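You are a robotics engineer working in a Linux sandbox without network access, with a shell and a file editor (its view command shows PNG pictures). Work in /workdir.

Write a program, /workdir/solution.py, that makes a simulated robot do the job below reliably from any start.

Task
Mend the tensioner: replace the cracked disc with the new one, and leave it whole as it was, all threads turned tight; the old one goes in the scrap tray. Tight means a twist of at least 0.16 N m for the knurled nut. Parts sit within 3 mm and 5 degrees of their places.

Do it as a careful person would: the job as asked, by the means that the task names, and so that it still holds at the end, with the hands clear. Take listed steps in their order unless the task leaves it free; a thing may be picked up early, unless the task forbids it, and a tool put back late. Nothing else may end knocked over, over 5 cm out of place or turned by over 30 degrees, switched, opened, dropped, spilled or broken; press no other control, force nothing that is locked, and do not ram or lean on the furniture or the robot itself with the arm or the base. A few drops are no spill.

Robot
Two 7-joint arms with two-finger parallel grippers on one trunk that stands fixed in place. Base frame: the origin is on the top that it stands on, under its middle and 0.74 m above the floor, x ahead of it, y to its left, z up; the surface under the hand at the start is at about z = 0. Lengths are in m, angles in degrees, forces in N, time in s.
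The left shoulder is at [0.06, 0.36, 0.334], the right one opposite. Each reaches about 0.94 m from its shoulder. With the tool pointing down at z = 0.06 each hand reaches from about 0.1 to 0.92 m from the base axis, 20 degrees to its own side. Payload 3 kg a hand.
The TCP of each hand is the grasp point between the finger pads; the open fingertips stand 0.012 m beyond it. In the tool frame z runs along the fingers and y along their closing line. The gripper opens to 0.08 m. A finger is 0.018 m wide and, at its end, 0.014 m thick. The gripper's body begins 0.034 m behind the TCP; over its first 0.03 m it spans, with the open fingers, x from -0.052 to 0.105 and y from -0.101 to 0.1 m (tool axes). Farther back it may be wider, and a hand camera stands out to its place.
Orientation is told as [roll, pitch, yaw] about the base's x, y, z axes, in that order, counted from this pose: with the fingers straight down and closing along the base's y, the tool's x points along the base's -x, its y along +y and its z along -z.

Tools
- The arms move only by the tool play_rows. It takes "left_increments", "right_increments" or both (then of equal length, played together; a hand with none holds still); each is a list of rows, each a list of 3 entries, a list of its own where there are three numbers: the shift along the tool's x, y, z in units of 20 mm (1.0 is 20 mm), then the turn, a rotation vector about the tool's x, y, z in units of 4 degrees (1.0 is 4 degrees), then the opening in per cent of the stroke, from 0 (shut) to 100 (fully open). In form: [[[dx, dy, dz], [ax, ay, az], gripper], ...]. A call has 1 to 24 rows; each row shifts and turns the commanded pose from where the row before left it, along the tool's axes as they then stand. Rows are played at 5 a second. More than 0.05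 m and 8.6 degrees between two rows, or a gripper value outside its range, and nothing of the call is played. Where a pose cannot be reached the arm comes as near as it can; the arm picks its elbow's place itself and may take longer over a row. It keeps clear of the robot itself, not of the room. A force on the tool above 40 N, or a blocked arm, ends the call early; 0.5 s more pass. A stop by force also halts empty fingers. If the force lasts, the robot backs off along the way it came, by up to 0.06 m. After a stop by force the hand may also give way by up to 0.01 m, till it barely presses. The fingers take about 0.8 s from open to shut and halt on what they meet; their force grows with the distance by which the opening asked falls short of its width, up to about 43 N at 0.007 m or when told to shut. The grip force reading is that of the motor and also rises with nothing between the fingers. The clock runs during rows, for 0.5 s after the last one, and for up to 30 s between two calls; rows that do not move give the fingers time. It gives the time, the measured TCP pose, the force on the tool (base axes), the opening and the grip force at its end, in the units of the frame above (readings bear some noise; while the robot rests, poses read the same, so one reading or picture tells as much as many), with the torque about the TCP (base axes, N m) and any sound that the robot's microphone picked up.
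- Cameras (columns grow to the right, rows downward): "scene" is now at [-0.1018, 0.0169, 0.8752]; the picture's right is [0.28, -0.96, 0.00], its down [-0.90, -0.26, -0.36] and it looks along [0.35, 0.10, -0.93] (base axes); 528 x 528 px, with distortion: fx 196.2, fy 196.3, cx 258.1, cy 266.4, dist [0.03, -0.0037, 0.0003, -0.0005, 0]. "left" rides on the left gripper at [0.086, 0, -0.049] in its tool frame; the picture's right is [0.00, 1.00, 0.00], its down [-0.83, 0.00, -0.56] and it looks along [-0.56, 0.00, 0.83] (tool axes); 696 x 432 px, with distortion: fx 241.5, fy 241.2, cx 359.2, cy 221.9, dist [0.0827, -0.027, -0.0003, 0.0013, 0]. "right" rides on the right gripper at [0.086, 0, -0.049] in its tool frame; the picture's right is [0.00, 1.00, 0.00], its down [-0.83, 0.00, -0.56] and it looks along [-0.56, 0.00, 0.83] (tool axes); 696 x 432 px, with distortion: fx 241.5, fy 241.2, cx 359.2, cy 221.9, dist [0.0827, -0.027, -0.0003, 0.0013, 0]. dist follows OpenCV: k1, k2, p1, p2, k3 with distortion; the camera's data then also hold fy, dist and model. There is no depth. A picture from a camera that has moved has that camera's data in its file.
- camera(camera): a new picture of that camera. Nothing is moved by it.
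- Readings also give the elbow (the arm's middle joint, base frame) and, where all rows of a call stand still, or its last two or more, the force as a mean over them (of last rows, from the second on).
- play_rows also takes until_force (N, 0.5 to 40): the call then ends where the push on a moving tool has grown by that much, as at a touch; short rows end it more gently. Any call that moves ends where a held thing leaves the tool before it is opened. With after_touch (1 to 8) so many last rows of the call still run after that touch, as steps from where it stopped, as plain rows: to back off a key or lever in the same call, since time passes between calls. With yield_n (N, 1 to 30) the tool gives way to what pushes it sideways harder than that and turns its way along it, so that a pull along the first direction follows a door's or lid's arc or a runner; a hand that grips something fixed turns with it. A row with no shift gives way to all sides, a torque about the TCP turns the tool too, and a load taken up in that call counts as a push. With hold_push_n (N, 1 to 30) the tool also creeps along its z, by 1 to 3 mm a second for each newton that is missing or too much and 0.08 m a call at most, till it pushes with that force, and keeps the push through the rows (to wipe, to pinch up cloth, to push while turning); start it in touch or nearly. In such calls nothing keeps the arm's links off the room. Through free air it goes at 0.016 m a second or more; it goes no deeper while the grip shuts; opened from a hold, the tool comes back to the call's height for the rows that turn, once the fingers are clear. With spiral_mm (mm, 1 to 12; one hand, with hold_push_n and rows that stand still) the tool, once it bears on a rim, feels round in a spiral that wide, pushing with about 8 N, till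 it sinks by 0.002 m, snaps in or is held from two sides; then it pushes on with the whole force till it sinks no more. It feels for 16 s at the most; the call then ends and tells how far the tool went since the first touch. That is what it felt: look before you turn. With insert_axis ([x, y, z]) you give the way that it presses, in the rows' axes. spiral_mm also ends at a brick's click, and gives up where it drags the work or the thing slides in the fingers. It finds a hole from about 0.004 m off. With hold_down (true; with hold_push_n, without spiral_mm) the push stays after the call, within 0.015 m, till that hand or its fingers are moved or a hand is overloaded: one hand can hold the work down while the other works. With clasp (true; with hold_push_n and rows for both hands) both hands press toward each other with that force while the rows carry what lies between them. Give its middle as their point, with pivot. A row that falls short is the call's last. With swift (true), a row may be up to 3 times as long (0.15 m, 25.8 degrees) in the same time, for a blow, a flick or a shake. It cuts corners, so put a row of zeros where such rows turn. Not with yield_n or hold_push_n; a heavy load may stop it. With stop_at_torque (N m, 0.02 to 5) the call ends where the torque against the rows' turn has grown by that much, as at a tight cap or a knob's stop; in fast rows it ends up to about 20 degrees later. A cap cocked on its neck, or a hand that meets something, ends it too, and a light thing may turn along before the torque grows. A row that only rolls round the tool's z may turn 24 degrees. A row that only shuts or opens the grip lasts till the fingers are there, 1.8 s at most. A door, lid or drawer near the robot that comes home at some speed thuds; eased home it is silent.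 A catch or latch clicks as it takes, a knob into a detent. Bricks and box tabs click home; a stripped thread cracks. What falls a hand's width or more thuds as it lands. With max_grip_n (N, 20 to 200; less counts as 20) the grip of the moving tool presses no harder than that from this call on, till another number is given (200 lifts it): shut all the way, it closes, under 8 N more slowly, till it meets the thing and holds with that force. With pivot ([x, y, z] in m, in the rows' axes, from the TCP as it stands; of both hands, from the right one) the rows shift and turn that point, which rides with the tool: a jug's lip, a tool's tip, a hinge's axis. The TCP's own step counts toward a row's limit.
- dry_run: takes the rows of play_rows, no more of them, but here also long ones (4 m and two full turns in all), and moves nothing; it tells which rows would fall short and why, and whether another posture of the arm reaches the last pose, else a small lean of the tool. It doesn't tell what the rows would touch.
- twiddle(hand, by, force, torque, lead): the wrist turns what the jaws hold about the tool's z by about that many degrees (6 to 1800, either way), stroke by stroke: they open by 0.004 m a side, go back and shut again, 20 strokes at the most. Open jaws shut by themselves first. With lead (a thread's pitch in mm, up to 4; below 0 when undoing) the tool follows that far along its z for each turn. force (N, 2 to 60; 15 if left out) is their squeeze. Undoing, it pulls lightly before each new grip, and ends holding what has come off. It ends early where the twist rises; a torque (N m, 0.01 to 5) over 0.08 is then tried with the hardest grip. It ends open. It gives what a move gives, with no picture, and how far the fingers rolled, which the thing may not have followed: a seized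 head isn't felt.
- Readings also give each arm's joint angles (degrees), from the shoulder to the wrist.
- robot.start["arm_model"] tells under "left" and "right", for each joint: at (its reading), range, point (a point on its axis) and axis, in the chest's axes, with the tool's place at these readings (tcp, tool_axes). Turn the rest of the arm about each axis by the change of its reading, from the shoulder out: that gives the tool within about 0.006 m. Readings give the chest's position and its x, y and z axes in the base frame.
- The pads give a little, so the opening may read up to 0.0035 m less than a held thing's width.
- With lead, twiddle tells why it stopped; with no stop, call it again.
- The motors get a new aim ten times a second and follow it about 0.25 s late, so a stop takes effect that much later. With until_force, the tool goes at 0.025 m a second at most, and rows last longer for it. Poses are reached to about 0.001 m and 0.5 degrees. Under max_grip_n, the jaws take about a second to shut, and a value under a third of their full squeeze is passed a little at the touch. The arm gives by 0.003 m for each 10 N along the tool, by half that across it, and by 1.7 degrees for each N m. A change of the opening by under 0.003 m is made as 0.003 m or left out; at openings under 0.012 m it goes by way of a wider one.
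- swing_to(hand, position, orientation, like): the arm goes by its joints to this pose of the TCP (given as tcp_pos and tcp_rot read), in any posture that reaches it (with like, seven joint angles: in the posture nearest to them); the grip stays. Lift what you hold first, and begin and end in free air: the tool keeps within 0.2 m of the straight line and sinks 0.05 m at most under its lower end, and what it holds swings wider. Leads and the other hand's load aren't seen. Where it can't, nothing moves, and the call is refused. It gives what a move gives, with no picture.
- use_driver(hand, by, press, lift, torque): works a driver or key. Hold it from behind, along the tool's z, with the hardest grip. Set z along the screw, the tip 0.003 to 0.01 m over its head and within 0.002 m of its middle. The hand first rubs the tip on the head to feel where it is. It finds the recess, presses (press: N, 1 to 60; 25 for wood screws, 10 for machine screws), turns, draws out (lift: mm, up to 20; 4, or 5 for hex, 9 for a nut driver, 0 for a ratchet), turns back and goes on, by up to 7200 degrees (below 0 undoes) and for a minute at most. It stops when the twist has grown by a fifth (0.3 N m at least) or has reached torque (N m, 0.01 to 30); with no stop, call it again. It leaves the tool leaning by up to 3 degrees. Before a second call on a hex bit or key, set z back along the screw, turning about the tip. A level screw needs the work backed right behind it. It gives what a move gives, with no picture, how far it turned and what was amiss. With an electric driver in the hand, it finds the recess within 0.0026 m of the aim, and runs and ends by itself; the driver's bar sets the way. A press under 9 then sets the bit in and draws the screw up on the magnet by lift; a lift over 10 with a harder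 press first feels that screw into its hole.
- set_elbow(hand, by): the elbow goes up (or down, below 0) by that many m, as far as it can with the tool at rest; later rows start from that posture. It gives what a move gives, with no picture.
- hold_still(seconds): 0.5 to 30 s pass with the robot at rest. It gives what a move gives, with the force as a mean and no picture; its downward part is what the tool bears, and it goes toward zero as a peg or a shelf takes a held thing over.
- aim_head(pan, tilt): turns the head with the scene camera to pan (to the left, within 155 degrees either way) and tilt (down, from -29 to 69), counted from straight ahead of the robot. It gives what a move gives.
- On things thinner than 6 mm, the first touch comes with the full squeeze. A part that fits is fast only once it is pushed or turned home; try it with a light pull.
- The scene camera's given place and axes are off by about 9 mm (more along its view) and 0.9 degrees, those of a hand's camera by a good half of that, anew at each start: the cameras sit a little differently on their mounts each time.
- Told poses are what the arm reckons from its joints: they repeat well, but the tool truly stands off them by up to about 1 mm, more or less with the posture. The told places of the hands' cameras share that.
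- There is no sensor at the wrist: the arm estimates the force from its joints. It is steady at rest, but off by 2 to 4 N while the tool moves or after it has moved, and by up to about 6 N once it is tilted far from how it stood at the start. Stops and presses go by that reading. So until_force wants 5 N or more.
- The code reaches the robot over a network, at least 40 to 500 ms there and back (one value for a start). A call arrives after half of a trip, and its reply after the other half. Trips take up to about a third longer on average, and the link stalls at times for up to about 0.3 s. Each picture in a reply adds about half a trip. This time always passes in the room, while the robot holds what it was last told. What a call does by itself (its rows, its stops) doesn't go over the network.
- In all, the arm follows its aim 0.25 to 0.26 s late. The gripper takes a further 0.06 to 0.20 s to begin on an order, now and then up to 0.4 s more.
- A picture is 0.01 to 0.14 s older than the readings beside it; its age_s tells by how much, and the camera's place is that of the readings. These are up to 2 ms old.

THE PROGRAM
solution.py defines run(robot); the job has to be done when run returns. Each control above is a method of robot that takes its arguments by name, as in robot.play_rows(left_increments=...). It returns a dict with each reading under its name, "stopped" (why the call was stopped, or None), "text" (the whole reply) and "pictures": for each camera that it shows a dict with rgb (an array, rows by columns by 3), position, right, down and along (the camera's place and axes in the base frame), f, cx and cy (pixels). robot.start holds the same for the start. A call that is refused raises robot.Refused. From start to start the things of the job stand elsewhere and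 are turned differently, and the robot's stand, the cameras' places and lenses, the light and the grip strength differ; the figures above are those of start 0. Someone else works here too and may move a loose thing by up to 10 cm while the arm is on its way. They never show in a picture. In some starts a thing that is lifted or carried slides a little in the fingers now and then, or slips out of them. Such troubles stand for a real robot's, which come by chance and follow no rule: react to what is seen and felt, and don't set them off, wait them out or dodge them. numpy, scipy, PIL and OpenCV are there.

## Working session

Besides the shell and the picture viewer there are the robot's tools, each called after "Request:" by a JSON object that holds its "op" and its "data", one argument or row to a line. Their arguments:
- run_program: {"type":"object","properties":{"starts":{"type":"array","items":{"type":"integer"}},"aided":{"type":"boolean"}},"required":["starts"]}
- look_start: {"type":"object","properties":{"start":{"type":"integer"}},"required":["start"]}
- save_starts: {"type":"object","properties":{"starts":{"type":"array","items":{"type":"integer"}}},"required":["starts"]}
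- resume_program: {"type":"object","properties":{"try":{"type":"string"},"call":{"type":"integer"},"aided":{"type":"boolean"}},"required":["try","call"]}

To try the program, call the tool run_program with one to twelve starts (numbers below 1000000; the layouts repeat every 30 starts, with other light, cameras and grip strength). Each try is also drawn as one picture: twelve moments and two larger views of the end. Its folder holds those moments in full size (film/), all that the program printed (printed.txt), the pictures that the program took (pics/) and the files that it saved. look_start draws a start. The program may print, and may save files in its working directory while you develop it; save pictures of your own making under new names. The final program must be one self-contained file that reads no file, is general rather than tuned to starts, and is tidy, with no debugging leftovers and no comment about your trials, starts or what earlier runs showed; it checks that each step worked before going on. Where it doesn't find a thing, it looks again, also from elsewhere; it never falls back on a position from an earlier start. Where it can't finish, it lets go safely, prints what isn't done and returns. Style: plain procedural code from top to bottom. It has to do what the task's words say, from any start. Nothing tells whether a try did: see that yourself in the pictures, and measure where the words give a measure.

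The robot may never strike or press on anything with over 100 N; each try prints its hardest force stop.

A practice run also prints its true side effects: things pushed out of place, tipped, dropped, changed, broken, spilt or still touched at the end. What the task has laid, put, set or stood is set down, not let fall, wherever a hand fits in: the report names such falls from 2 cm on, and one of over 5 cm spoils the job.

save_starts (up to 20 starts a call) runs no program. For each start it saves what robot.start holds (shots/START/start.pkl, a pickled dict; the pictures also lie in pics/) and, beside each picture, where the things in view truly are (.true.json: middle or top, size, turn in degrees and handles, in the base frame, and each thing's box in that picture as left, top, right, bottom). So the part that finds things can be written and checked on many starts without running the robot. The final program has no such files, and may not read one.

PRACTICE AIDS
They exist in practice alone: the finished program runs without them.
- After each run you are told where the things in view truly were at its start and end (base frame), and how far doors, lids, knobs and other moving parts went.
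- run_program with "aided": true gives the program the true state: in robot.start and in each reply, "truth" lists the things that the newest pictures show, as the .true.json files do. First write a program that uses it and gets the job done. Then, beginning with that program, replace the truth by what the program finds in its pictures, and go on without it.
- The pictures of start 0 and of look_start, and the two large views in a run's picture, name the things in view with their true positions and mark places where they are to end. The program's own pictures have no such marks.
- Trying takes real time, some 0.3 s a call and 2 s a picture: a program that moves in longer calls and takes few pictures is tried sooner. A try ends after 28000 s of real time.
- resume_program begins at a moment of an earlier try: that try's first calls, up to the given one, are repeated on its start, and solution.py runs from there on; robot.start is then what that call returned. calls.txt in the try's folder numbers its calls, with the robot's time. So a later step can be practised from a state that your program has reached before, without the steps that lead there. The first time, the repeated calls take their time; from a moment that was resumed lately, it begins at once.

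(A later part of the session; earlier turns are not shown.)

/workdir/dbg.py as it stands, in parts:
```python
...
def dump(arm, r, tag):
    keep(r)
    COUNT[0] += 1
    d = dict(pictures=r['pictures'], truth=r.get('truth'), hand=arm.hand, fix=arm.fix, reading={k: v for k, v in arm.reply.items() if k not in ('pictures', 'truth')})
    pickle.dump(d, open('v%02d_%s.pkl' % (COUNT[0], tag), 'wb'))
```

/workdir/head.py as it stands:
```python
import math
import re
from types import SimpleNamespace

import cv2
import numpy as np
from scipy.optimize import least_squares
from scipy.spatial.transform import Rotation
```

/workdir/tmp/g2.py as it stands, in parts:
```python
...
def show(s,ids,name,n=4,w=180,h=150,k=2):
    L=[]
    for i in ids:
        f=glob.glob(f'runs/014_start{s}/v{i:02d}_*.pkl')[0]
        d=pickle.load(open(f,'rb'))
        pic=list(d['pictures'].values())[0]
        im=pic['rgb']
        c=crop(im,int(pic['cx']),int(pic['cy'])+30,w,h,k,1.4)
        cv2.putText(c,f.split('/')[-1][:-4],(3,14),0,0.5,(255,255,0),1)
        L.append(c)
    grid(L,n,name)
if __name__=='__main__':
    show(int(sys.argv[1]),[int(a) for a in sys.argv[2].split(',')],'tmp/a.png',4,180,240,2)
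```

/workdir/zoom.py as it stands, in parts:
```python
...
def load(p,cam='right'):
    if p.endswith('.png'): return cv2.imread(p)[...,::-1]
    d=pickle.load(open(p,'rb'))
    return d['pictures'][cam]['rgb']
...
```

View /workdir/tmp/a.png

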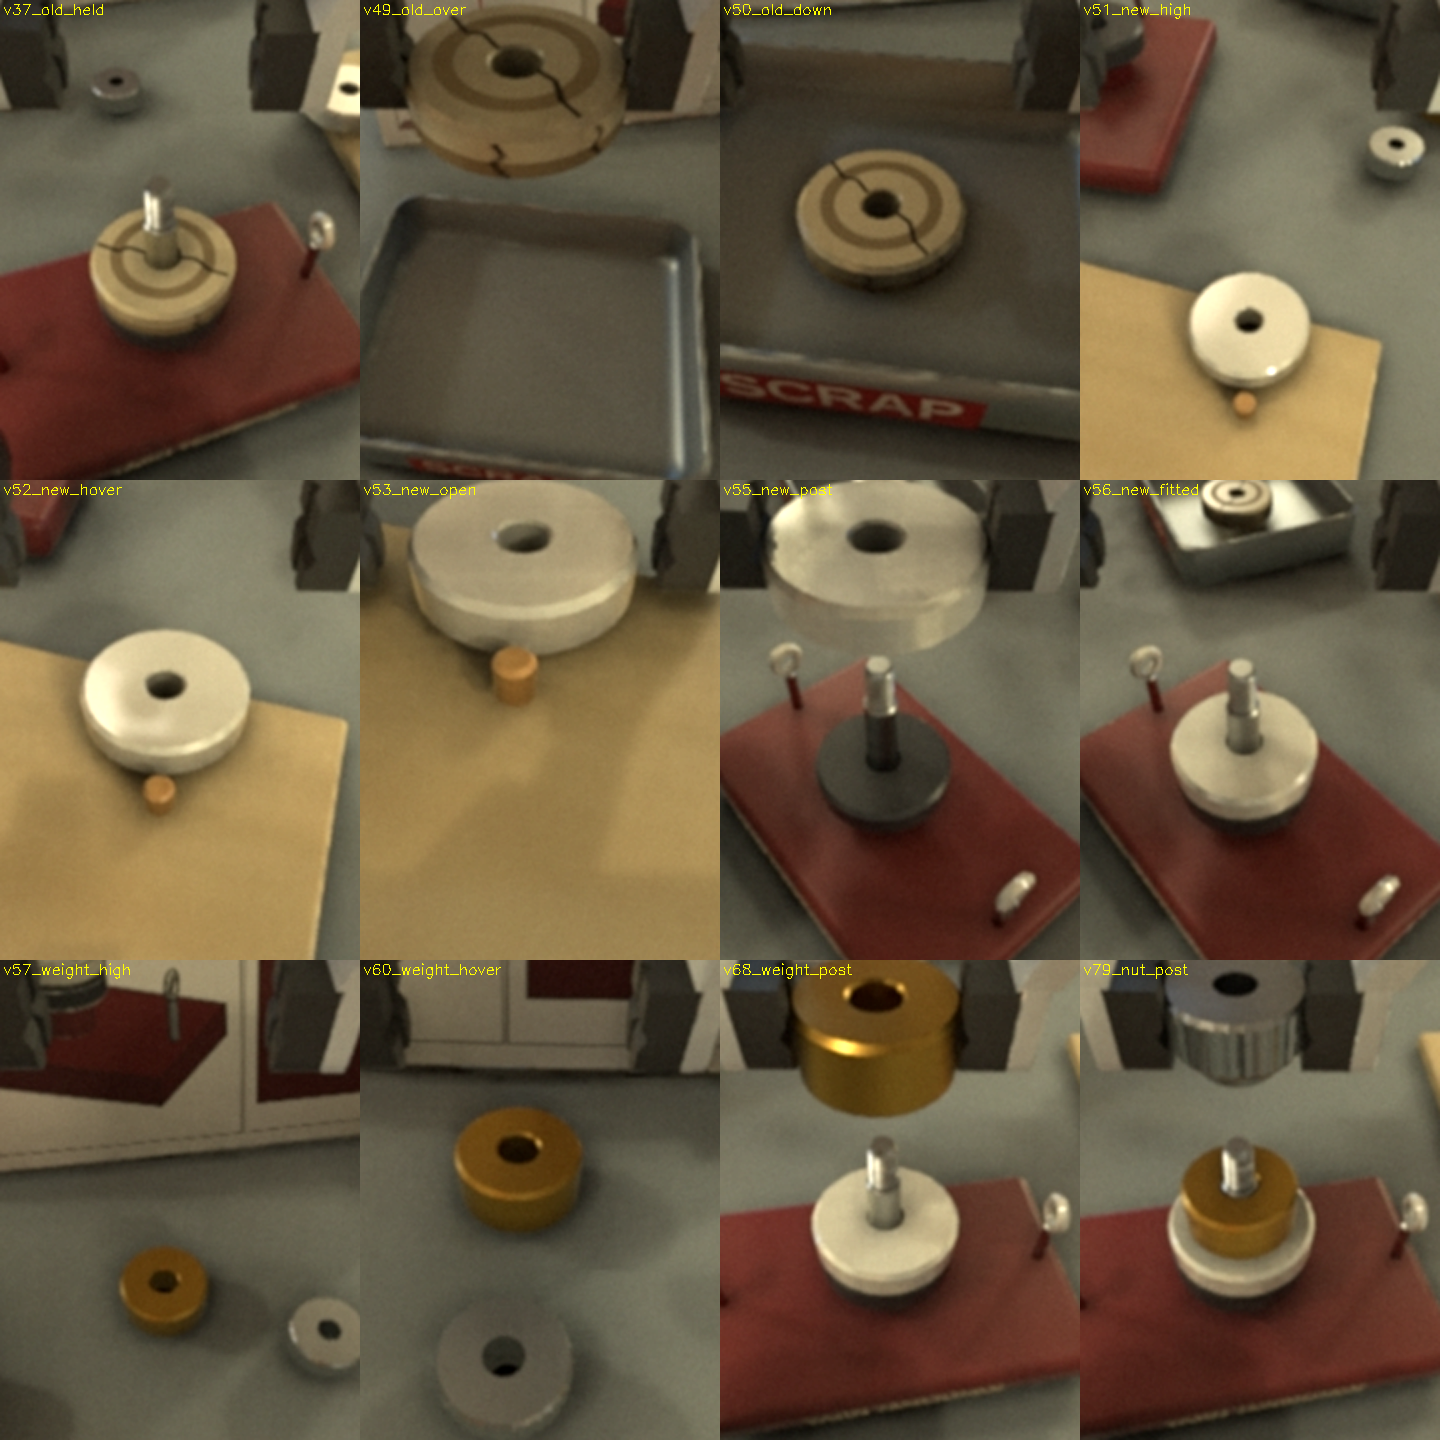

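```bash
cd /workdir && cat > sight.py <<'E'
# ---------------------------------------------------------------- measuring round parts in pictures

def new_view(picture, fix):
    return SimpleNamespace(picture=picture, fix=fix, rgb=cv2.GaussianBlur(picture['rgb'].astype(np.float32), (0, 0), 0.7))


def camera_pose(view):
    """The camera's place and axes, with the correction for how it sits on its mount."""
    p = view.picture
    frame = np.array([p['right'], p['down'], p['along']], float).T
    return np.array(p['position']) + frame @ view.fix[:3], frame @ Rotation.from_rotvec(view.fix[3:]).as_matrix()


def project(view, points):
    p = view.picture
    eye, frame = camera_pose(view)
    local = (points - eye) @ frame
    depth = np.maximum(local[..., 2], 1e-3)
    x, y = local[..., 0] / depth, local[..., 1] / depth
    k1, k2, p1, p2, k3 = p['dist']
    r2 = np.minimum(x * x + y * y, 3.2)
    bulge = 1 + r2 * (k1 + r2 * (k2 + r2 * k3))
    return np.stack([p['f'] * (x * bulge + 2 * p1 * x * y + p2 * (r2 + 2 * x * x)) + p['cx'],
                     p['fy'] * (y * bulge + p1 * (r2 + 2 * y * y) + 2 * p2 * x * y) + p['cy']], -1)


def sample(image, pixels):
    """The image's values at a 2-D array of pixels; NaN outside it."""
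    return cv2.remap(image, np.clip(pixels, -9, 9999).astype(np.float32), None, cv2.INTER_LINEAR, borderValue=[np.nan] * 4)


def outline(eye, solids):
    """Points and tangents of the edges that the eye sees of round solids which stand on the z axis."""
    points, tangents = [], []
    for r, low, top, bevel, bore in solids:
        rims = [(np.array([(r - bevel, top), (r, top - bevel), (r, low + bevel), (r - bevel, low)]), np.argmax)]
        if bore:
            rims.append((np.array([(bore + BORE_BEVEL, top), (bore, top - BORE_BEVEL)]), np.argmin))
        for profile, choose in rims:
            angle = np.linspace(0, 2 * np.pi, int(np.clip(2400 * profile[1, 0], 20, 48)), endpoint=False)
            out = np.c_[np.cos(angle), np.sin(angle), 0 * angle]
            rim = profile[choose((profile[:, 0] - (out @ eye)[:, None]) / (eye[2] - profile[:, 1]), axis=1)]
            points.append(out * rim[:, :1] + UP * rim[:, 1:])
            tangents.append(np.cross(UP, out))
        distance = math.hypot(eye[0], eye[1])
        if distance > 2 * r:
            heights = np.arange(low + bevel + 0.001, top - bevel, 0.003)
            for side in (-1, 1):
                angle = math.atan2(eye[1], eye[0]) + side * math.acos(r / distance)
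                points.append(np.array([r * math.cos(angle), r * math.sin(angle), 0]) + UP * heights[:, None])
                tangents.append(np.tile(UP, (len(heights), 1)))
    points, tangents = np.vstack(points), np.vstack(tangents)
    rays = (eye - points) / (eye[2] - points[:, 2:])
    nearest = -(points[:, :2] * rays[:, :2]).sum(1) / (rays[:, :2] ** 2).sum(1)
    seen = np.ones(len(points), bool)
    for r, low, top, _, _ in solids:
        rise = np.clip(nearest, low - points[:, 2], top - points[:, 2])
        seen &= (points[:, 2] > low - 1e-4) | (np.linalg.norm(points[:, :2] + rays[:, :2] * rise[:, None], axis=1) > r + 0.0005)
    return points[seen], tangents[seen]


def placed(points, pose):
    """Points of a thing whose pose is its foot's place followed by its tilt about x and y."""
    return Rotation.from_rotvec([pose[3], pose[4], 0]).apply(points) + pose[:3]


def seen_outline(view, solids, pose):
    """The outline's points in the thing's own axes, their pixels and the outline's normals there."""
    eye = Rotation.from_rotvec([pose[3], pose[4], 0]).inv().apply(camera_pose(view)[0] - pose[:3])
    points, tangents = outline(eye, solids)
    pixels = project(view, placed(points, pose))
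    along = project(view, placed(points + 1e-4 * tangents, pose)) - pixels
    along /= np.linalg.norm(along, axis=1, keepdims=True)
    return points, pixels, along[:, ::-1] * [1, -1]


def edge_profiles(view, pixels, normals, offsets):
    """How sharply the colour changes across the outline, at these offsets from each of its pixels."""
    line = pixels[:, None] + offsets[:, None] * normals[:, None]
    along = (normals[:, ::-1] * [1, -1])[:, None]
    step = sum(sample(view.rgb, line + k * along + 0.5 * normals[:, None]) -
               sample(view.rgb, line + k * along - 0.5 * normals[:, None]) for k in (-1, 0, 1)) / 3
    return np.nan_to_num(np.linalg.norm(step, axis=2))


def find_edges(view, solids, pose, reach):
    """For each point of the outline, the edge that the picture shows within so many pixels of it."""
    points, pixels, normals = seen_outline(view, solids, pose)
    offsets = np.arange(-reach - 0.5, reach + 0.51, 0.5)
    profiles = edge_profiles(view, pixels, normals, offsets)
    before, here, after = profiles[:, :-2], profiles[:, 1:-1], profiles[:, 2:]
    peaks = np.where((here > before) & (here >= after), here, 0)
    best = np.arange(len(points)), np.argmax(peaks * np.exp(-(offsets[1:-1] / reach) ** 2), axis=1)
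    bend = np.minimum(before[best] - 2 * here[best] + after[best], -1e-6)
    shift = offsets[1:-1][best[1]] + np.clip(0.25 * (before[best] - after[best]) / bend, -0.25, 0.25)
    return SimpleNamespace(view=view, points=points, normals=normals, pixels=pixels + shift[:, None] * normals,
                           weights=np.clip((peaks[best] - 1.5) / 6, 0, 1))


def misfit(edges, pose):
    return ((project(edges.view, placed(edges.points, pose)) - edges.pixels) * edges.normals).sum(1)


def match(view, solids, pose):
    """The share of the outline along which the picture shows an edge."""
    edges = find_edges(view, solids, pose, 2.5)
    return float(np.mean((np.abs(misfit(edges, pose)) < 1) * np.minimum(3 * edges.weights, 1)))


def refine(view, solids, pose, slack):
    """Fit the pose to the picture's edges; slack tells how far each of its five numbers may be off."""
    start, slack, change = np.array(pose, float), np.array(slack, float), np.zeros(5)
    for reach in (4, 3, 2, 2):
        edges = find_edges(view, solids, start + change * slack, reach)
        change = least_squares(lambda c: np.r_[misfit(edges, start + c * slack) * edges.weights, 0.5 * c],
                               change, loss='soft_l1', f_scale=0.4, max_nfev=12).x
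    return start + change * slack


def best_shift(view, solids, pose, reach):
    """Slide the outline sideways by up to reach to where it lies on the most edges."""
    points, _, normals = seen_outline(view, solids, pose)
    steps = np.arange(-reach, reach + 1e-6, 0.001)
    shifts = np.array([(x, y, 0) for x in steps for y in steps])
    pixels = project(view, placed(points, pose) + shifts[:, None])
    step = np.nan_to_num(np.linalg.norm(sample(view.rgb, pixels + normals) - sample(view.rgb, pixels - normals), axis=2))
    return pose + np.r_[shifts[np.argmax((step / (step + 20)).mean(1))], 0, 0]


def calibrate(views, solids, poses):
    """The correction of the camera's mount under which all views agree on one place of the thing."""
    scale = np.array([0.004] * 3 + [0.01] * 3)
    fix, place = views[0].fix, np.mean(poses, axis=0)[:2]

    def errors(values):
        for view in views:
            view.fix = values[:6] * scale
        pose = np.r_[values[6:] * 0.004, 0, 0, 0]
        return np.concatenate([misfit(e, pose) * e.weights for e in edges] + [0.5 * values[:6]])

    for reach in (3, 2.5, 2):
        edges = [find_edges(view, solids, pose, reach) for view, pose in zip(views, poses)]
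        values = least_squares(errors, np.r_[fix / scale, place / 0.004], loss='soft_l1', f_scale=0.4).x
        errors(values)
        fix, place = values[:6] * scale, values[6:] * 0.004
        poses = [np.r_[place, 0, 0, 0]] * len(views)
    return fix, poses[0]
E
cat > consts.py <<'E'
UP = np.array([0.0, 0.0, 1.0])
BORE_BEVEL = 0.0005
E
cat > tl.py <<'E'
import glob, pickle, sys, time
for f in ('head.py','consts.py','sight.py'):
    exec(open('/workdir/'+f).read())
def getv(path, fix=None):
    d=pickle.load(open(path,'rb'))
    pic=list(d['pictures'].values())[0]
    T={t['name']:t for t in d.get('truth') or []}
    return new_view(pic, np.zeros(6) if fix is None else fix), T, d
def vf(run,i): return glob.glob(f'/workdir/runs/{run}/v{i:02d}_*.pkl')[0]
def draw(view, solids, pose, k=4, size=150, gain=1.4, label=''):
    e=find_edges(view,solids,pose,2.5)
    px=project(view,placed(e.points,pose))
    c=px.mean(0).astype(int)-size//2
    M=np.float32([[k,0,-k*c[0]+k/2-0.5],[0,k,-k*c[1]+k/2-0.5]])
    im=cv2.warpAffine(np.clip(view.picture['rgb']*gain,0,255).astype(np.uint8),M,(size*k,size*k),flags=cv2.INTER_CUBIC)
    for p,q,w in zip(px,e.pixels,e.weights):
        cv2.circle(im,tuple(np.round(M@np.r_[p,1]).astype(int).tolist()),1,(0,255,0),-1)
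        if w>0.1: cv2.circle(im,tuple(np.round(M@np.r_[q,1]).astype(int).tolist()),1,(255,0,255),-1)
    im=np.ascontiguousarray(np.rot90(im,2))
    cv2.putText(im,label,(3,14),0,0.5,(255,255,0),1)
    return im
def grid(L,n,name):
    L=list(L)
    while len(L)%n: L.append(L[0]*0)
    cv2.imwrite(name,np.vstack([np.hstack(L[i:i+n]) for i in range(0,len(L),n)])[...,::-1])
np.set_printoptions(precision=2,suppress=True,linewidth=200)
E
cat > tmp/t1.py <<'E'
exec(open('/workdir/tl.py').read())
S=[(0.023,0.034,0.045,0.001,0),(0.023,0.045,0.056,0.0012,0),(0.017,0.056,0.072,0.001,0),(0.014,0.078,0.089,0.001,0.0042)]
L=[]
for s in (5,7,9):
    V=[];P=[]
    for i in (4,5,6,7,8):
        v,T,d=getv(vf(f'014_start{s}',i))
        c=np.array(T['tensioner base']['centre'])
        t=time.time()
        p=best_shift(v,S,np.r_[c[:2],0,0,0],0.012)
        p=refine(v,S,p,[0.01,0.01,0.005,0.01,0.01])
        print(s,i,(p[:3]-[c[0],c[1],0])*1000,np.degrees(p[3:]),'%.2f'%match(v,S,p),'%.2fs'%(time.time()-t))
        V.append(v);P.append(p)
    t=time.time()
    fix,p=calibrate(V,S,P)
    print('fix',fix[:3]*1000,np.degrees(fix[3:]),(p[:2]-c[:2])*1000,[round(match(v,S,p),2) for v in V],time.time()-t)
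    for v in V: print('   ',(refine(v,S,p,[0.01,0.01,0,0,0])-p)[:2]*1000,(refine(v,S,p,[0.01,0.01,0.01,0,0])-p)[:3]*1000)
    L+=[draw(V[0],S,p,4,130),draw(V[1],S,p,4,130),draw(V[4],S,p,4,130)]
grid(L,3,'tmp/a.png')
E
python3 tmp/t1.py
```

```text
5 4 [ 6.58 -1.02  0.8 ] [ 0.01 -3.03] 0.66 0.04s
5 5 [-0.15 -2.19  3.89] [-0.75  0.18] 0.81 0.03s
5 6 [-1.38 -1.24  3.87] [-1.3  -0.36] 0.65 0.04s
5 7 [-7.34  1.61  2.05] [-0.33  4.17] 0.64 0.03s
5 8 [-3.9   0.92  2.5 ] [-0.56  2.3 ] 0.71 0.03s
fix [0.42 0.74 2.41] [ 1.08  0.33 -0.87] [-0.57  0.59] [0.63, 0.69, 0.58, 0.62, 0.57] 0.0842750072479248
    [-0.11 -0.02] [-1.79 -0.03  1.75]
    [-0.05 -0.21] [-0.29 -0.66  0.58]
    [0.11 0.28] [-1.11  2.21  2.47]
    [0.6  0.23] [1.59 0.29 1.16]
    [-0.05 -0.02] [0.56 0.01 0.72]
7 4 [0.69 0.82 4.1 ] [-0.26 -4.01] 0.76 0.02s
7 5 [-2.29  0.79  3.49] [ 3.83 -1.22] 0.70 0.03s
7 6 [2.87 0.84 3.61] [-2.85 -1.78] 0.63 0.03s
7 7 [ 1.53 -4.4   3.05] [-0.43  3.27] 0.62 0.03s
7 8 [ 8.03 -5.6   4.51] [-1.14  0.9 ] 0.62 0.02s
fix [-2.44 10.73  7.38] [ 3.79 -0.08 -0.37] [ 1.08 -1.24] [0.63, 0.52, 0.62, 0.57, 0.42] 0.08200621604919434
    [ 0.09 -0.04] [ 0.65 -0.05 -0.87]
    [-0.08  0.24] [ 0.45  1.48 -2.06]
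    [-0.18  0.08] [ 0.08 -0.31 -0.61]
    [-0.2  -0.05] [-1.28 -0.1  -1.69]
    [-0.1   0.02] [0.91 0.2  3.57]
9 4 [12.35  4.77 -1.62] [ 0.37 -0.43] 0.87 0.03s
9 5 [-8.23 -5.07 -1.05] [-0.15  0.55] 0.82 0.02s
9 6 [ 2.51 10.31 -1.5 ] [ 0.29 -0.08] 0.83 0.02s
9 7 [11.46 -6.7  -1.32] [-0.23 -0.78] 0.84 0.02s
9 8 [11.97 -7.7  -2.77] [-0.72 -0.93] 0.82 0.02s
fix [-3.76 -5.34 -7.31] [ 0.77 -0.38 -0.22] [ 1.79 -0.41] [0.85, 0.8, 0.75, 0.84, 0.82] 0.07714700698852539
    [0.21 0.08] [0.01 0.08 0.26]
    [0.02 0.12] [0.63 0.14 0.75]
    [-0.22 -0.34] [-0.33 -0.58  0.31]
    [-0.03  0.04] [-0.24  0.37  0.46]
    [ 0.02 -0.04] [ 0.09 -0.13 -0.42]
```

View /workdir/tmp/a.png

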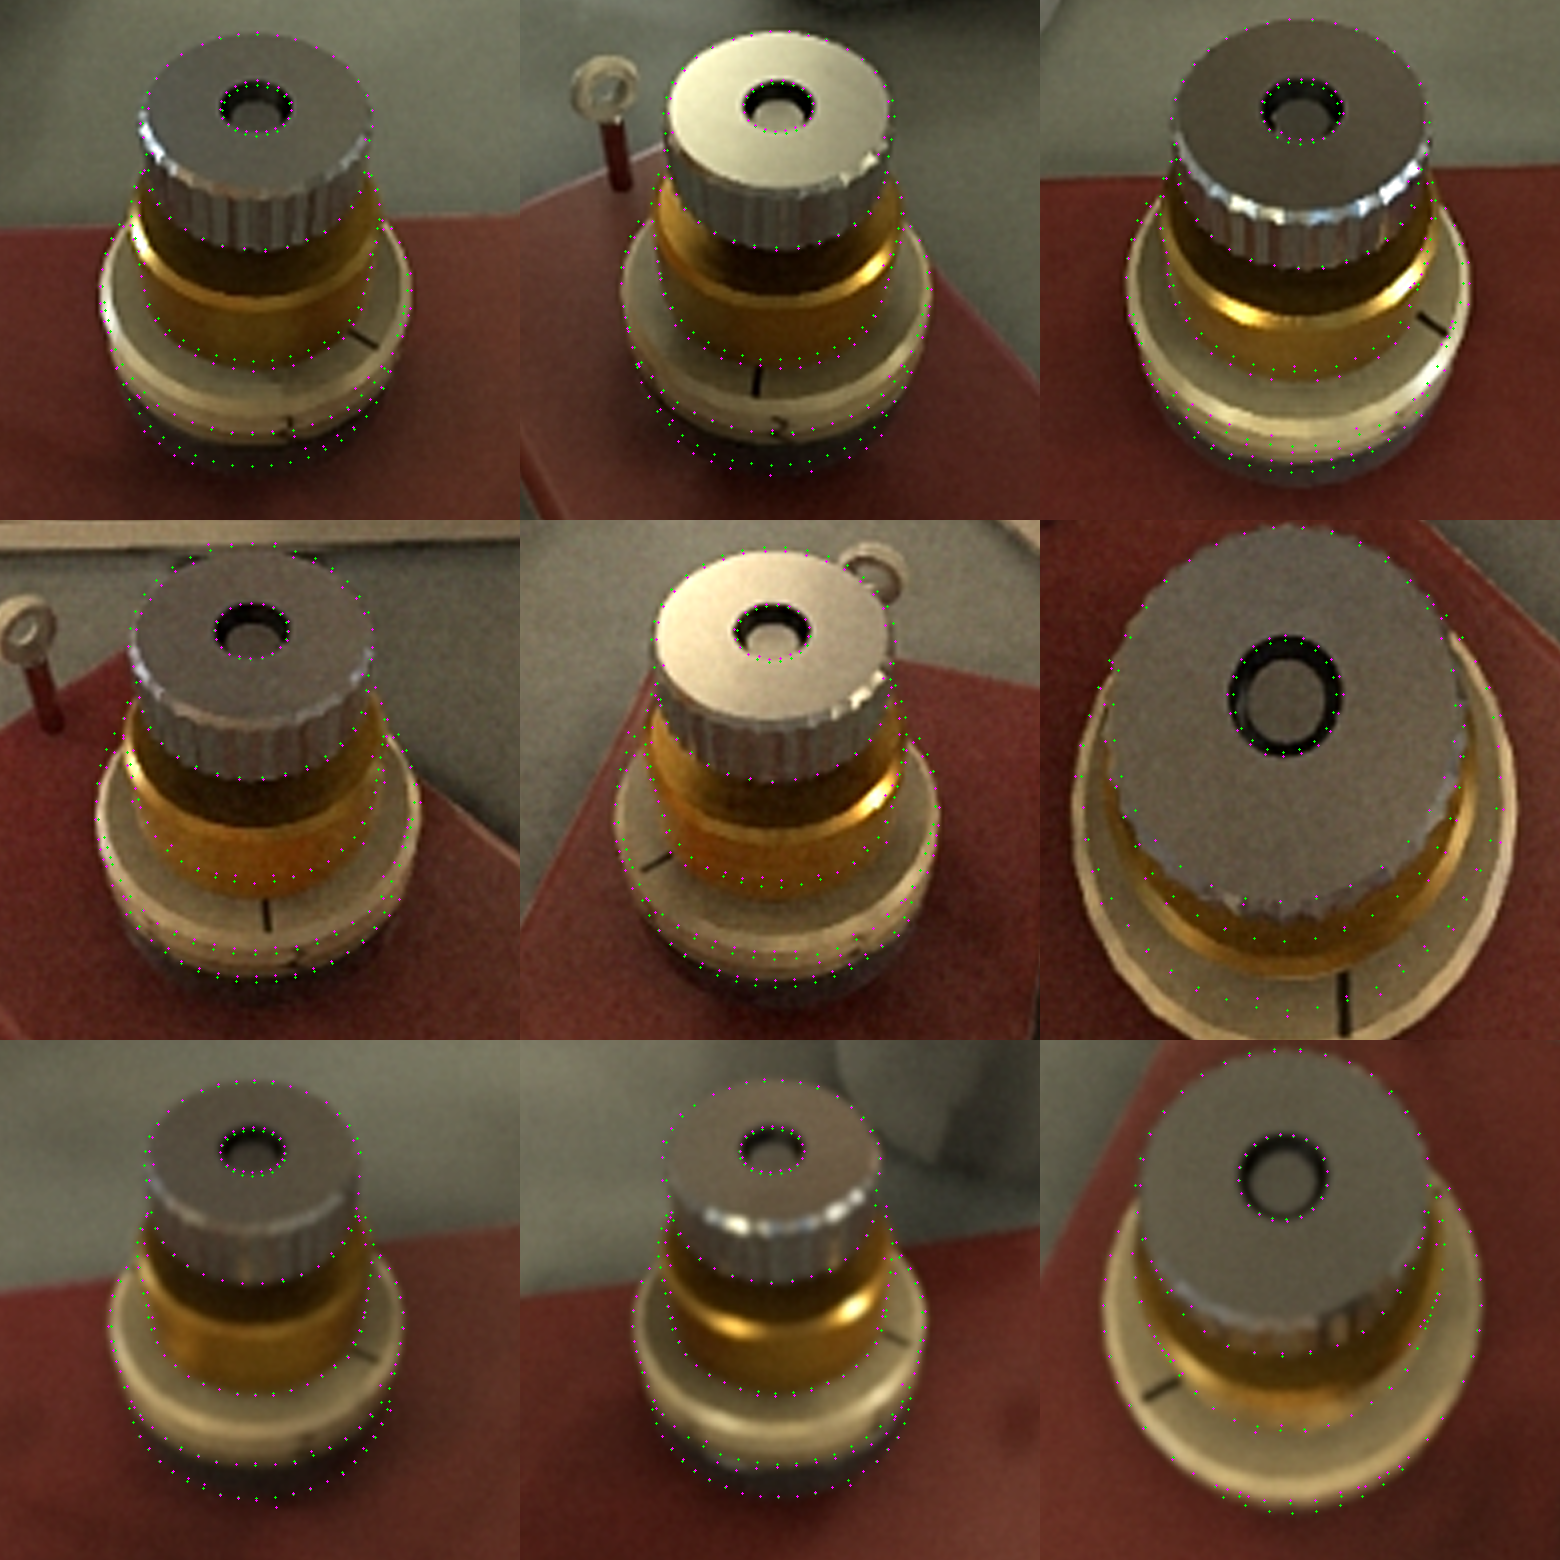

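```bash
cd /workdir && cat > tmp/t2.py <<'E'
exec(open('/workdir/tl.py').read())
BORE_BEVEL=0.0
S=[(0.023,0.034,0.045,0.001,0),(0.023,0.045,0.056,0.0012,0),(0.017,0.056,0.072,0.001,0),(0.014,0.078,0.089,0.001,0.0042)]
def first(v,S,xy):
    C=[]
    for dz in np.arange(-0.012,0.0121,0.003):
        eye=camera_pose(v)[0]; c=np.r_[xy,0.07]; d=(eye-c)/np.linalg.norm(eye-c)
        p=best_shift(v,S,np.r_[np.r_[xy,0]+dz*d,0,0],0.018)
        p=refine(v,S,p,[0.01,0.01,0.005,0.01,0.01])
        C.append((match(v,S,p),p))
    return max(C,key=lambda c:c[0])[1]
L=[];ALL=[]
sets=[[vf(f'014_start{s}',i) for i in (4,5,6,7,8)] for s in (5,7,9)]+[[f'/workdir/runs/008_start{s}/a{i}.pkl' for i in range(4)] for s in (5,9,10)]+[[f'/workdir/runs/005_start0/a{i}.pkl' for i in range(8)]]
for fs in sets:
    V=[];P=[]
    for f in fs:
        v,T,d=getv(f)
        c=np.array(T['tensioner base']['centre'])
        t=time.time()
        p=first(v,S,c[:2])
        V.append(v);P.append(p)
    print(fs[0],[round(match(v,S,p),2) for v,p in zip(V,P)],time.time()-t)
    fix,p=calibrate(V,S,P)
    print('fix',fix[:3]*1000,np.degrees(fix[3:]),(p[:2]-c[:2])*1000,[round(match(v,S,p),2) for v in V])
    ALL.append((V,p))
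    L+=[draw(V[0],S,p,4,130),draw(V[-1],S,p,4,130)]
pickle.dump(ALL,open('tmp/cal.pkl','wb'))
grid(L[:6],3,'tmp/a.png')
E
python3 tmp/t2.py
```

```text
/workdir/runs/014_start5/v04_stack.pkl [0.9, 0.84, 0.87, 0.86, 0.89] 0.3092317581176758
fix [-0.19 -3.01  4.47] [-0.93  0.65 -0.68] [-0.37  0.73] [0.9, 0.82, 0.87, 0.88, 0.87]
/workdir/runs/014_start7/v04_stack.pkl [0.86, 0.85, 0.83, 0.85, 0.9] 0.23021841049194336
fix [-2.78  3.19  9.98] [-0.27  0.2  -0.  ] [ 1.03 -1.23] [0.86, 0.85, 0.86, 0.84, 0.87]
/workdir/runs/014_start9/v04_stack.pkl [0.88, 0.82, 0.83, 0.84, 0.86] 0.2551395893096924
fix [-3.69 -5.06 -7.5 ] [ 0.85 -0.41 -0.24] [ 1.79 -0.41] [0.86, 0.8, 0.76, 0.86, 0.83]
/workdir/runs/008_start5/a0.pkl [0.87, 0.91, 0.84, 0.89] 0.28892993927001953
fix [ 0.74 -3.02  4.29] [-0.86  0.26 -0.03] [-0.48  0.82] [0.87, 0.9, 0.83, 0.9]
/workdir/runs/008_start9/a0.pkl [0.84, 0.85, 0.83, 0.83] 0.2909097671508789
fix [-3.7  -5.6  -7.39] [ 0.61 -0.39 -0.07] [ 1.7  -0.49] [0.83, 0.85, 0.81, 0.83]
/workdir/runs/008_start10/a0.pkl [0.78, 0.85, 0.85, 0.77] 0.3110988140106201
fix [0.21 3.58 2.54] [-0.55  0.47  0.04] [-1.38 -0.37] [0.78, 0.87, 0.83, 0.76]
/workdir/runs/005_start0/a0.pkl [0.81, 0.0, 0.79, 0.88, 0.79, 0.02, 0.0, 0.78] 0.31003427505493164
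fix [ 6.12  1.76 -0.87] [ 0.7  -0.27  0.38] [0.15 8.68] [0.77, 0.0, 0.77, 0.88, 0.77, 0.0, 0.0, 0.78]
```

View /workdir/tmp/a.png

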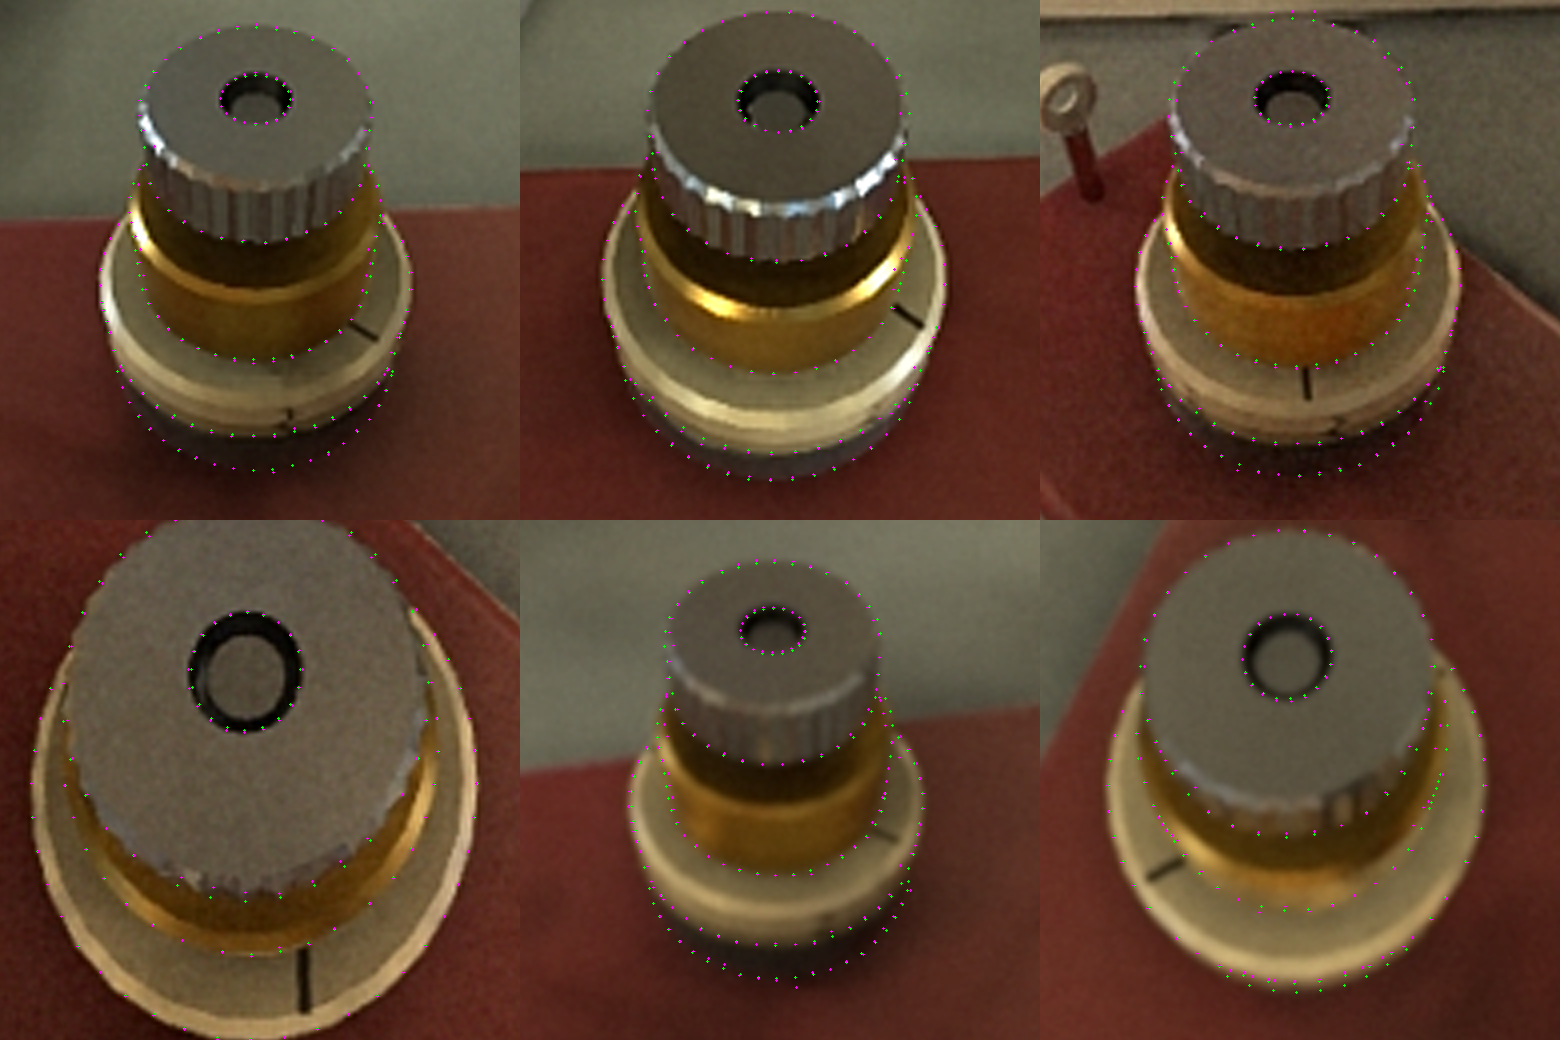

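```bash
cd /workdir && cat > tmp/t3.py <<'E'
exec(open('/workdir/tl.py').read())
from collections import defaultdict
BORE_BEVEL=0.0
ALL=pickle.load(open('tmp/cal.pkl','rb'))[:6]
def report(items,S):
    R=defaultdict(list)
    for k,(V,p) in enumerate(items):
        for v in V:
            e=find_edges(v,S,p,2)
            m=-misfit(e,p)
            dist=np.linalg.norm(placed(e.points,p)-camera_pose(v)[0],axis=1)
            # sign: outward positive
            out=e.points*[1,1,0]; out/=np.linalg.norm(out,axis=1,keepdims=True)
            sg=np.sign(((project(v,placed(e.points+1e-4*out,p))-project(v,placed(e.points,p)))*e.normals).sum(1))
            for q,mm,w,dd,s in zip(e.points,m,e.weights,dist,sg):
                r=round(np.hypot(*q[:2])*1000,1); z=round(q[2]*1000,1)
                zs={round(1000*x,1) for s_ in S for x in (s_[1],s_[2],s_[1]+s_[3],s_[2]-s_[3])}
                if w>0.5: R[(r,z if z in zs else -1)].append((k,s*mm*dd/241*1000))
    for key in sorted(R):
        a=np.array(R[key]); print(key,len(a),'%.2f sd %.2f'%(np.median(a[:,1]),a[:,1].std()),np.array([np.median(a[a[:,0]==k,1]) if (a[:,0]==k).any() else 9 for k in range(len(items))]))
if __name__=='__main__':
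  for S in ([(0.023,0.034,0.045,0.001,0),(0.023,0.045,0.056,0.0012,0),(0.017,0.056,0.072,0.001,0),(0.014,0.078,0.089,0.001,0.0042)],
          [(0.023,0.034,0.045,0.0015,0),(0.023,0.045,0.056,0.0015,0),(0.017,0.056,0.072,0.001,0),(0.0139,0.078,0.089,0.001,0.0044)]):
    items=[]
    for V,p in ALL:
        fix,p=calibrate(V,S,[p]*len(V)); items.append((V,p)); print(fix[:3]*1000,np.degrees(fix[3:]),np.mean([match(v,S,p) for v in V]))
    report(items,S)
E
python3 tmp/t3.py
```

```text
[-0.13 -3.01  4.49] [-0.93  0.62 -0.66] 0.8708166122436524
[-2.78  3.18  9.98] [-0.27  0.2  -0.  ] 0.8534759402275085
[-3.71 -5.07 -7.49] [ 0.84 -0.4  -0.22] 0.817512595653534
[ 0.75 -3.    4.3 ] [-0.86  0.26 -0.03] 0.8765207529067993
[-3.65 -5.49 -7.43] [ 0.65 -0.41 -0.07] 0.8285278528928757
[0.19 3.55 2.54] [-0.57  0.48  0.04] 0.8090718984603882
(np.float64(4.2), np.float64(89.0)) 537 0.03 sd 0.15 [ 0.11  0.09  0.    0.08 -0.06 -0.04]
(np.float64(13.0), np.float64(89.0)) 102 0.17 sd 0.21 [0.17 0.09 0.28 0.3  0.19 9.  ]
(np.float64(14.0), -1) 139 -0.02 sd 0.54 [ 0.05 -0.1   0.02 -0.1   0.17 -0.33]
(np.float64(14.0), np.float64(79.0)) 382 -0.10 sd 0.23 [-0.07 -0.19 -0.1  -0.11 -0.07 -0.08]
(np.float64(14.0), np.float64(88.0)) 358 -0.12 sd 0.38 [-0.12 -0.22 -0.12 -0.1  -0.11 -0.04]
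(np.float64(17.0), -1) 245 -0.11 sd 0.42 [-0.04 -0.1  -0.13 -0.11 -0.27 -0.06]
(np.float64(17.0), np.float64(57.0)) 436 0.06 sd 0.34 [0.07 0.   0.05 0.03 0.04 0.07]
(np.float64(17.0), np.float64(71.0)) 199 -0.03 sd 0.52 [-0.05 -0.01 -0.08  0.04 -0.21 -0.08]
(np.float64(23.0), -1) 180 0.04 sd 0.38 [-0.06 -0.08  0.19  0.02  0.21  0.21]
(np.float64(23.0), np.float64(35.0)) 247 -0.16 sd 0.44 [-0.25 -0.2   0.01 -0.18 -0.05 -0.12]
(np.float64(23.0), np.float64(46.2)) 485 0.11 sd 0.47 [ 0.2   0.11  0.04  0.19 -0.01  0.03]
(np.float64(23.0), np.float64(54.8)) 345 0.11 sd 0.21 [ 0.02 -0.03  0.21  0.07  0.27  0.2 ]
[-0.23 -3.04  4.71] [-0.96  0.66 -0.68] 0.8653934836387634
[-2.81  3.1  10.06] [-0.32  0.21 -0.  ] 0.8607431769371032
[-3.65 -5.21 -7.36] [ 0.78 -0.43 -0.23] 0.8108283877372742
[ 0.83 -3.04  4.58] [-0.88  0.23 -0.01] 0.8835712969303131
[-3.65 -5.46 -7.1 ] [ 0.65 -0.41 -0.09] 0.8197658360004425
[0.29 3.47 2.74] [-0.61  0.44  0.05] 0.8109609484672546
(np.float64(4.4), np.float64(89.0)) 538 -0.15 sd 0.15 [-0.08 -0.09 -0.18 -0.1  -0.25 -0.22]
(np.float64(12.9), np.float64(89.0)) 102 0.23 sd 0.19 [0.23 0.17 0.33 0.34 0.21 9.  ]
(np.float64(13.9), -1) 141 0.06 sd 0.55 [ 0.15 -0.04  0.12 -0.04  0.27 -0.27]
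(np.float64(13.9), np.float64(79.0)) 385 -0.04 sd 0.23 [-0.01 -0.13 -0.01 -0.06 -0.01 -0.02]
(np.float64(13.9), np.float64(88.0)) 361 -0.06 sd 0.38 [-0.06 -0.21 -0.03 -0.05 -0.06  0.02]
(np.float64(17.0), -1) 245 -0.14 sd 0.42 [-0.05 -0.09 -0.16 -0.17 -0.32 -0.09]
(np.float64(17.0), np.float64(57.0)) 435 0.01 sd 0.34 [ 0.01  0.    0.04 -0.02 -0.    0.02]
(np.float64(17.0), np.float64(71.0)) 200 -0.06 sd 0.51 [-0.11 -0.03 -0.07  0.04 -0.2  -0.09]
(np.float64(23.0), -1) 172 0.01 sd 0.35 [-0.11 -0.09  0.17  0.02  0.15  0.17]
(np.float64(23.0), np.float64(35.5)) 242 -0.08 sd 0.45 [-0.17 -0.08  0.08 -0.08  0.   -0.01]
(np.float64(23.0), np.float64(46.5)) 488 0.13 sd 0.50 [ 0.22  0.15 -0.02  0.21  0.04 -0.02]
(np.float64(23.0), np.float64(54.5)) 347 0.16 sd 0.21 [0.1  0.01 0.26 0.13 0.31 0.24]
```

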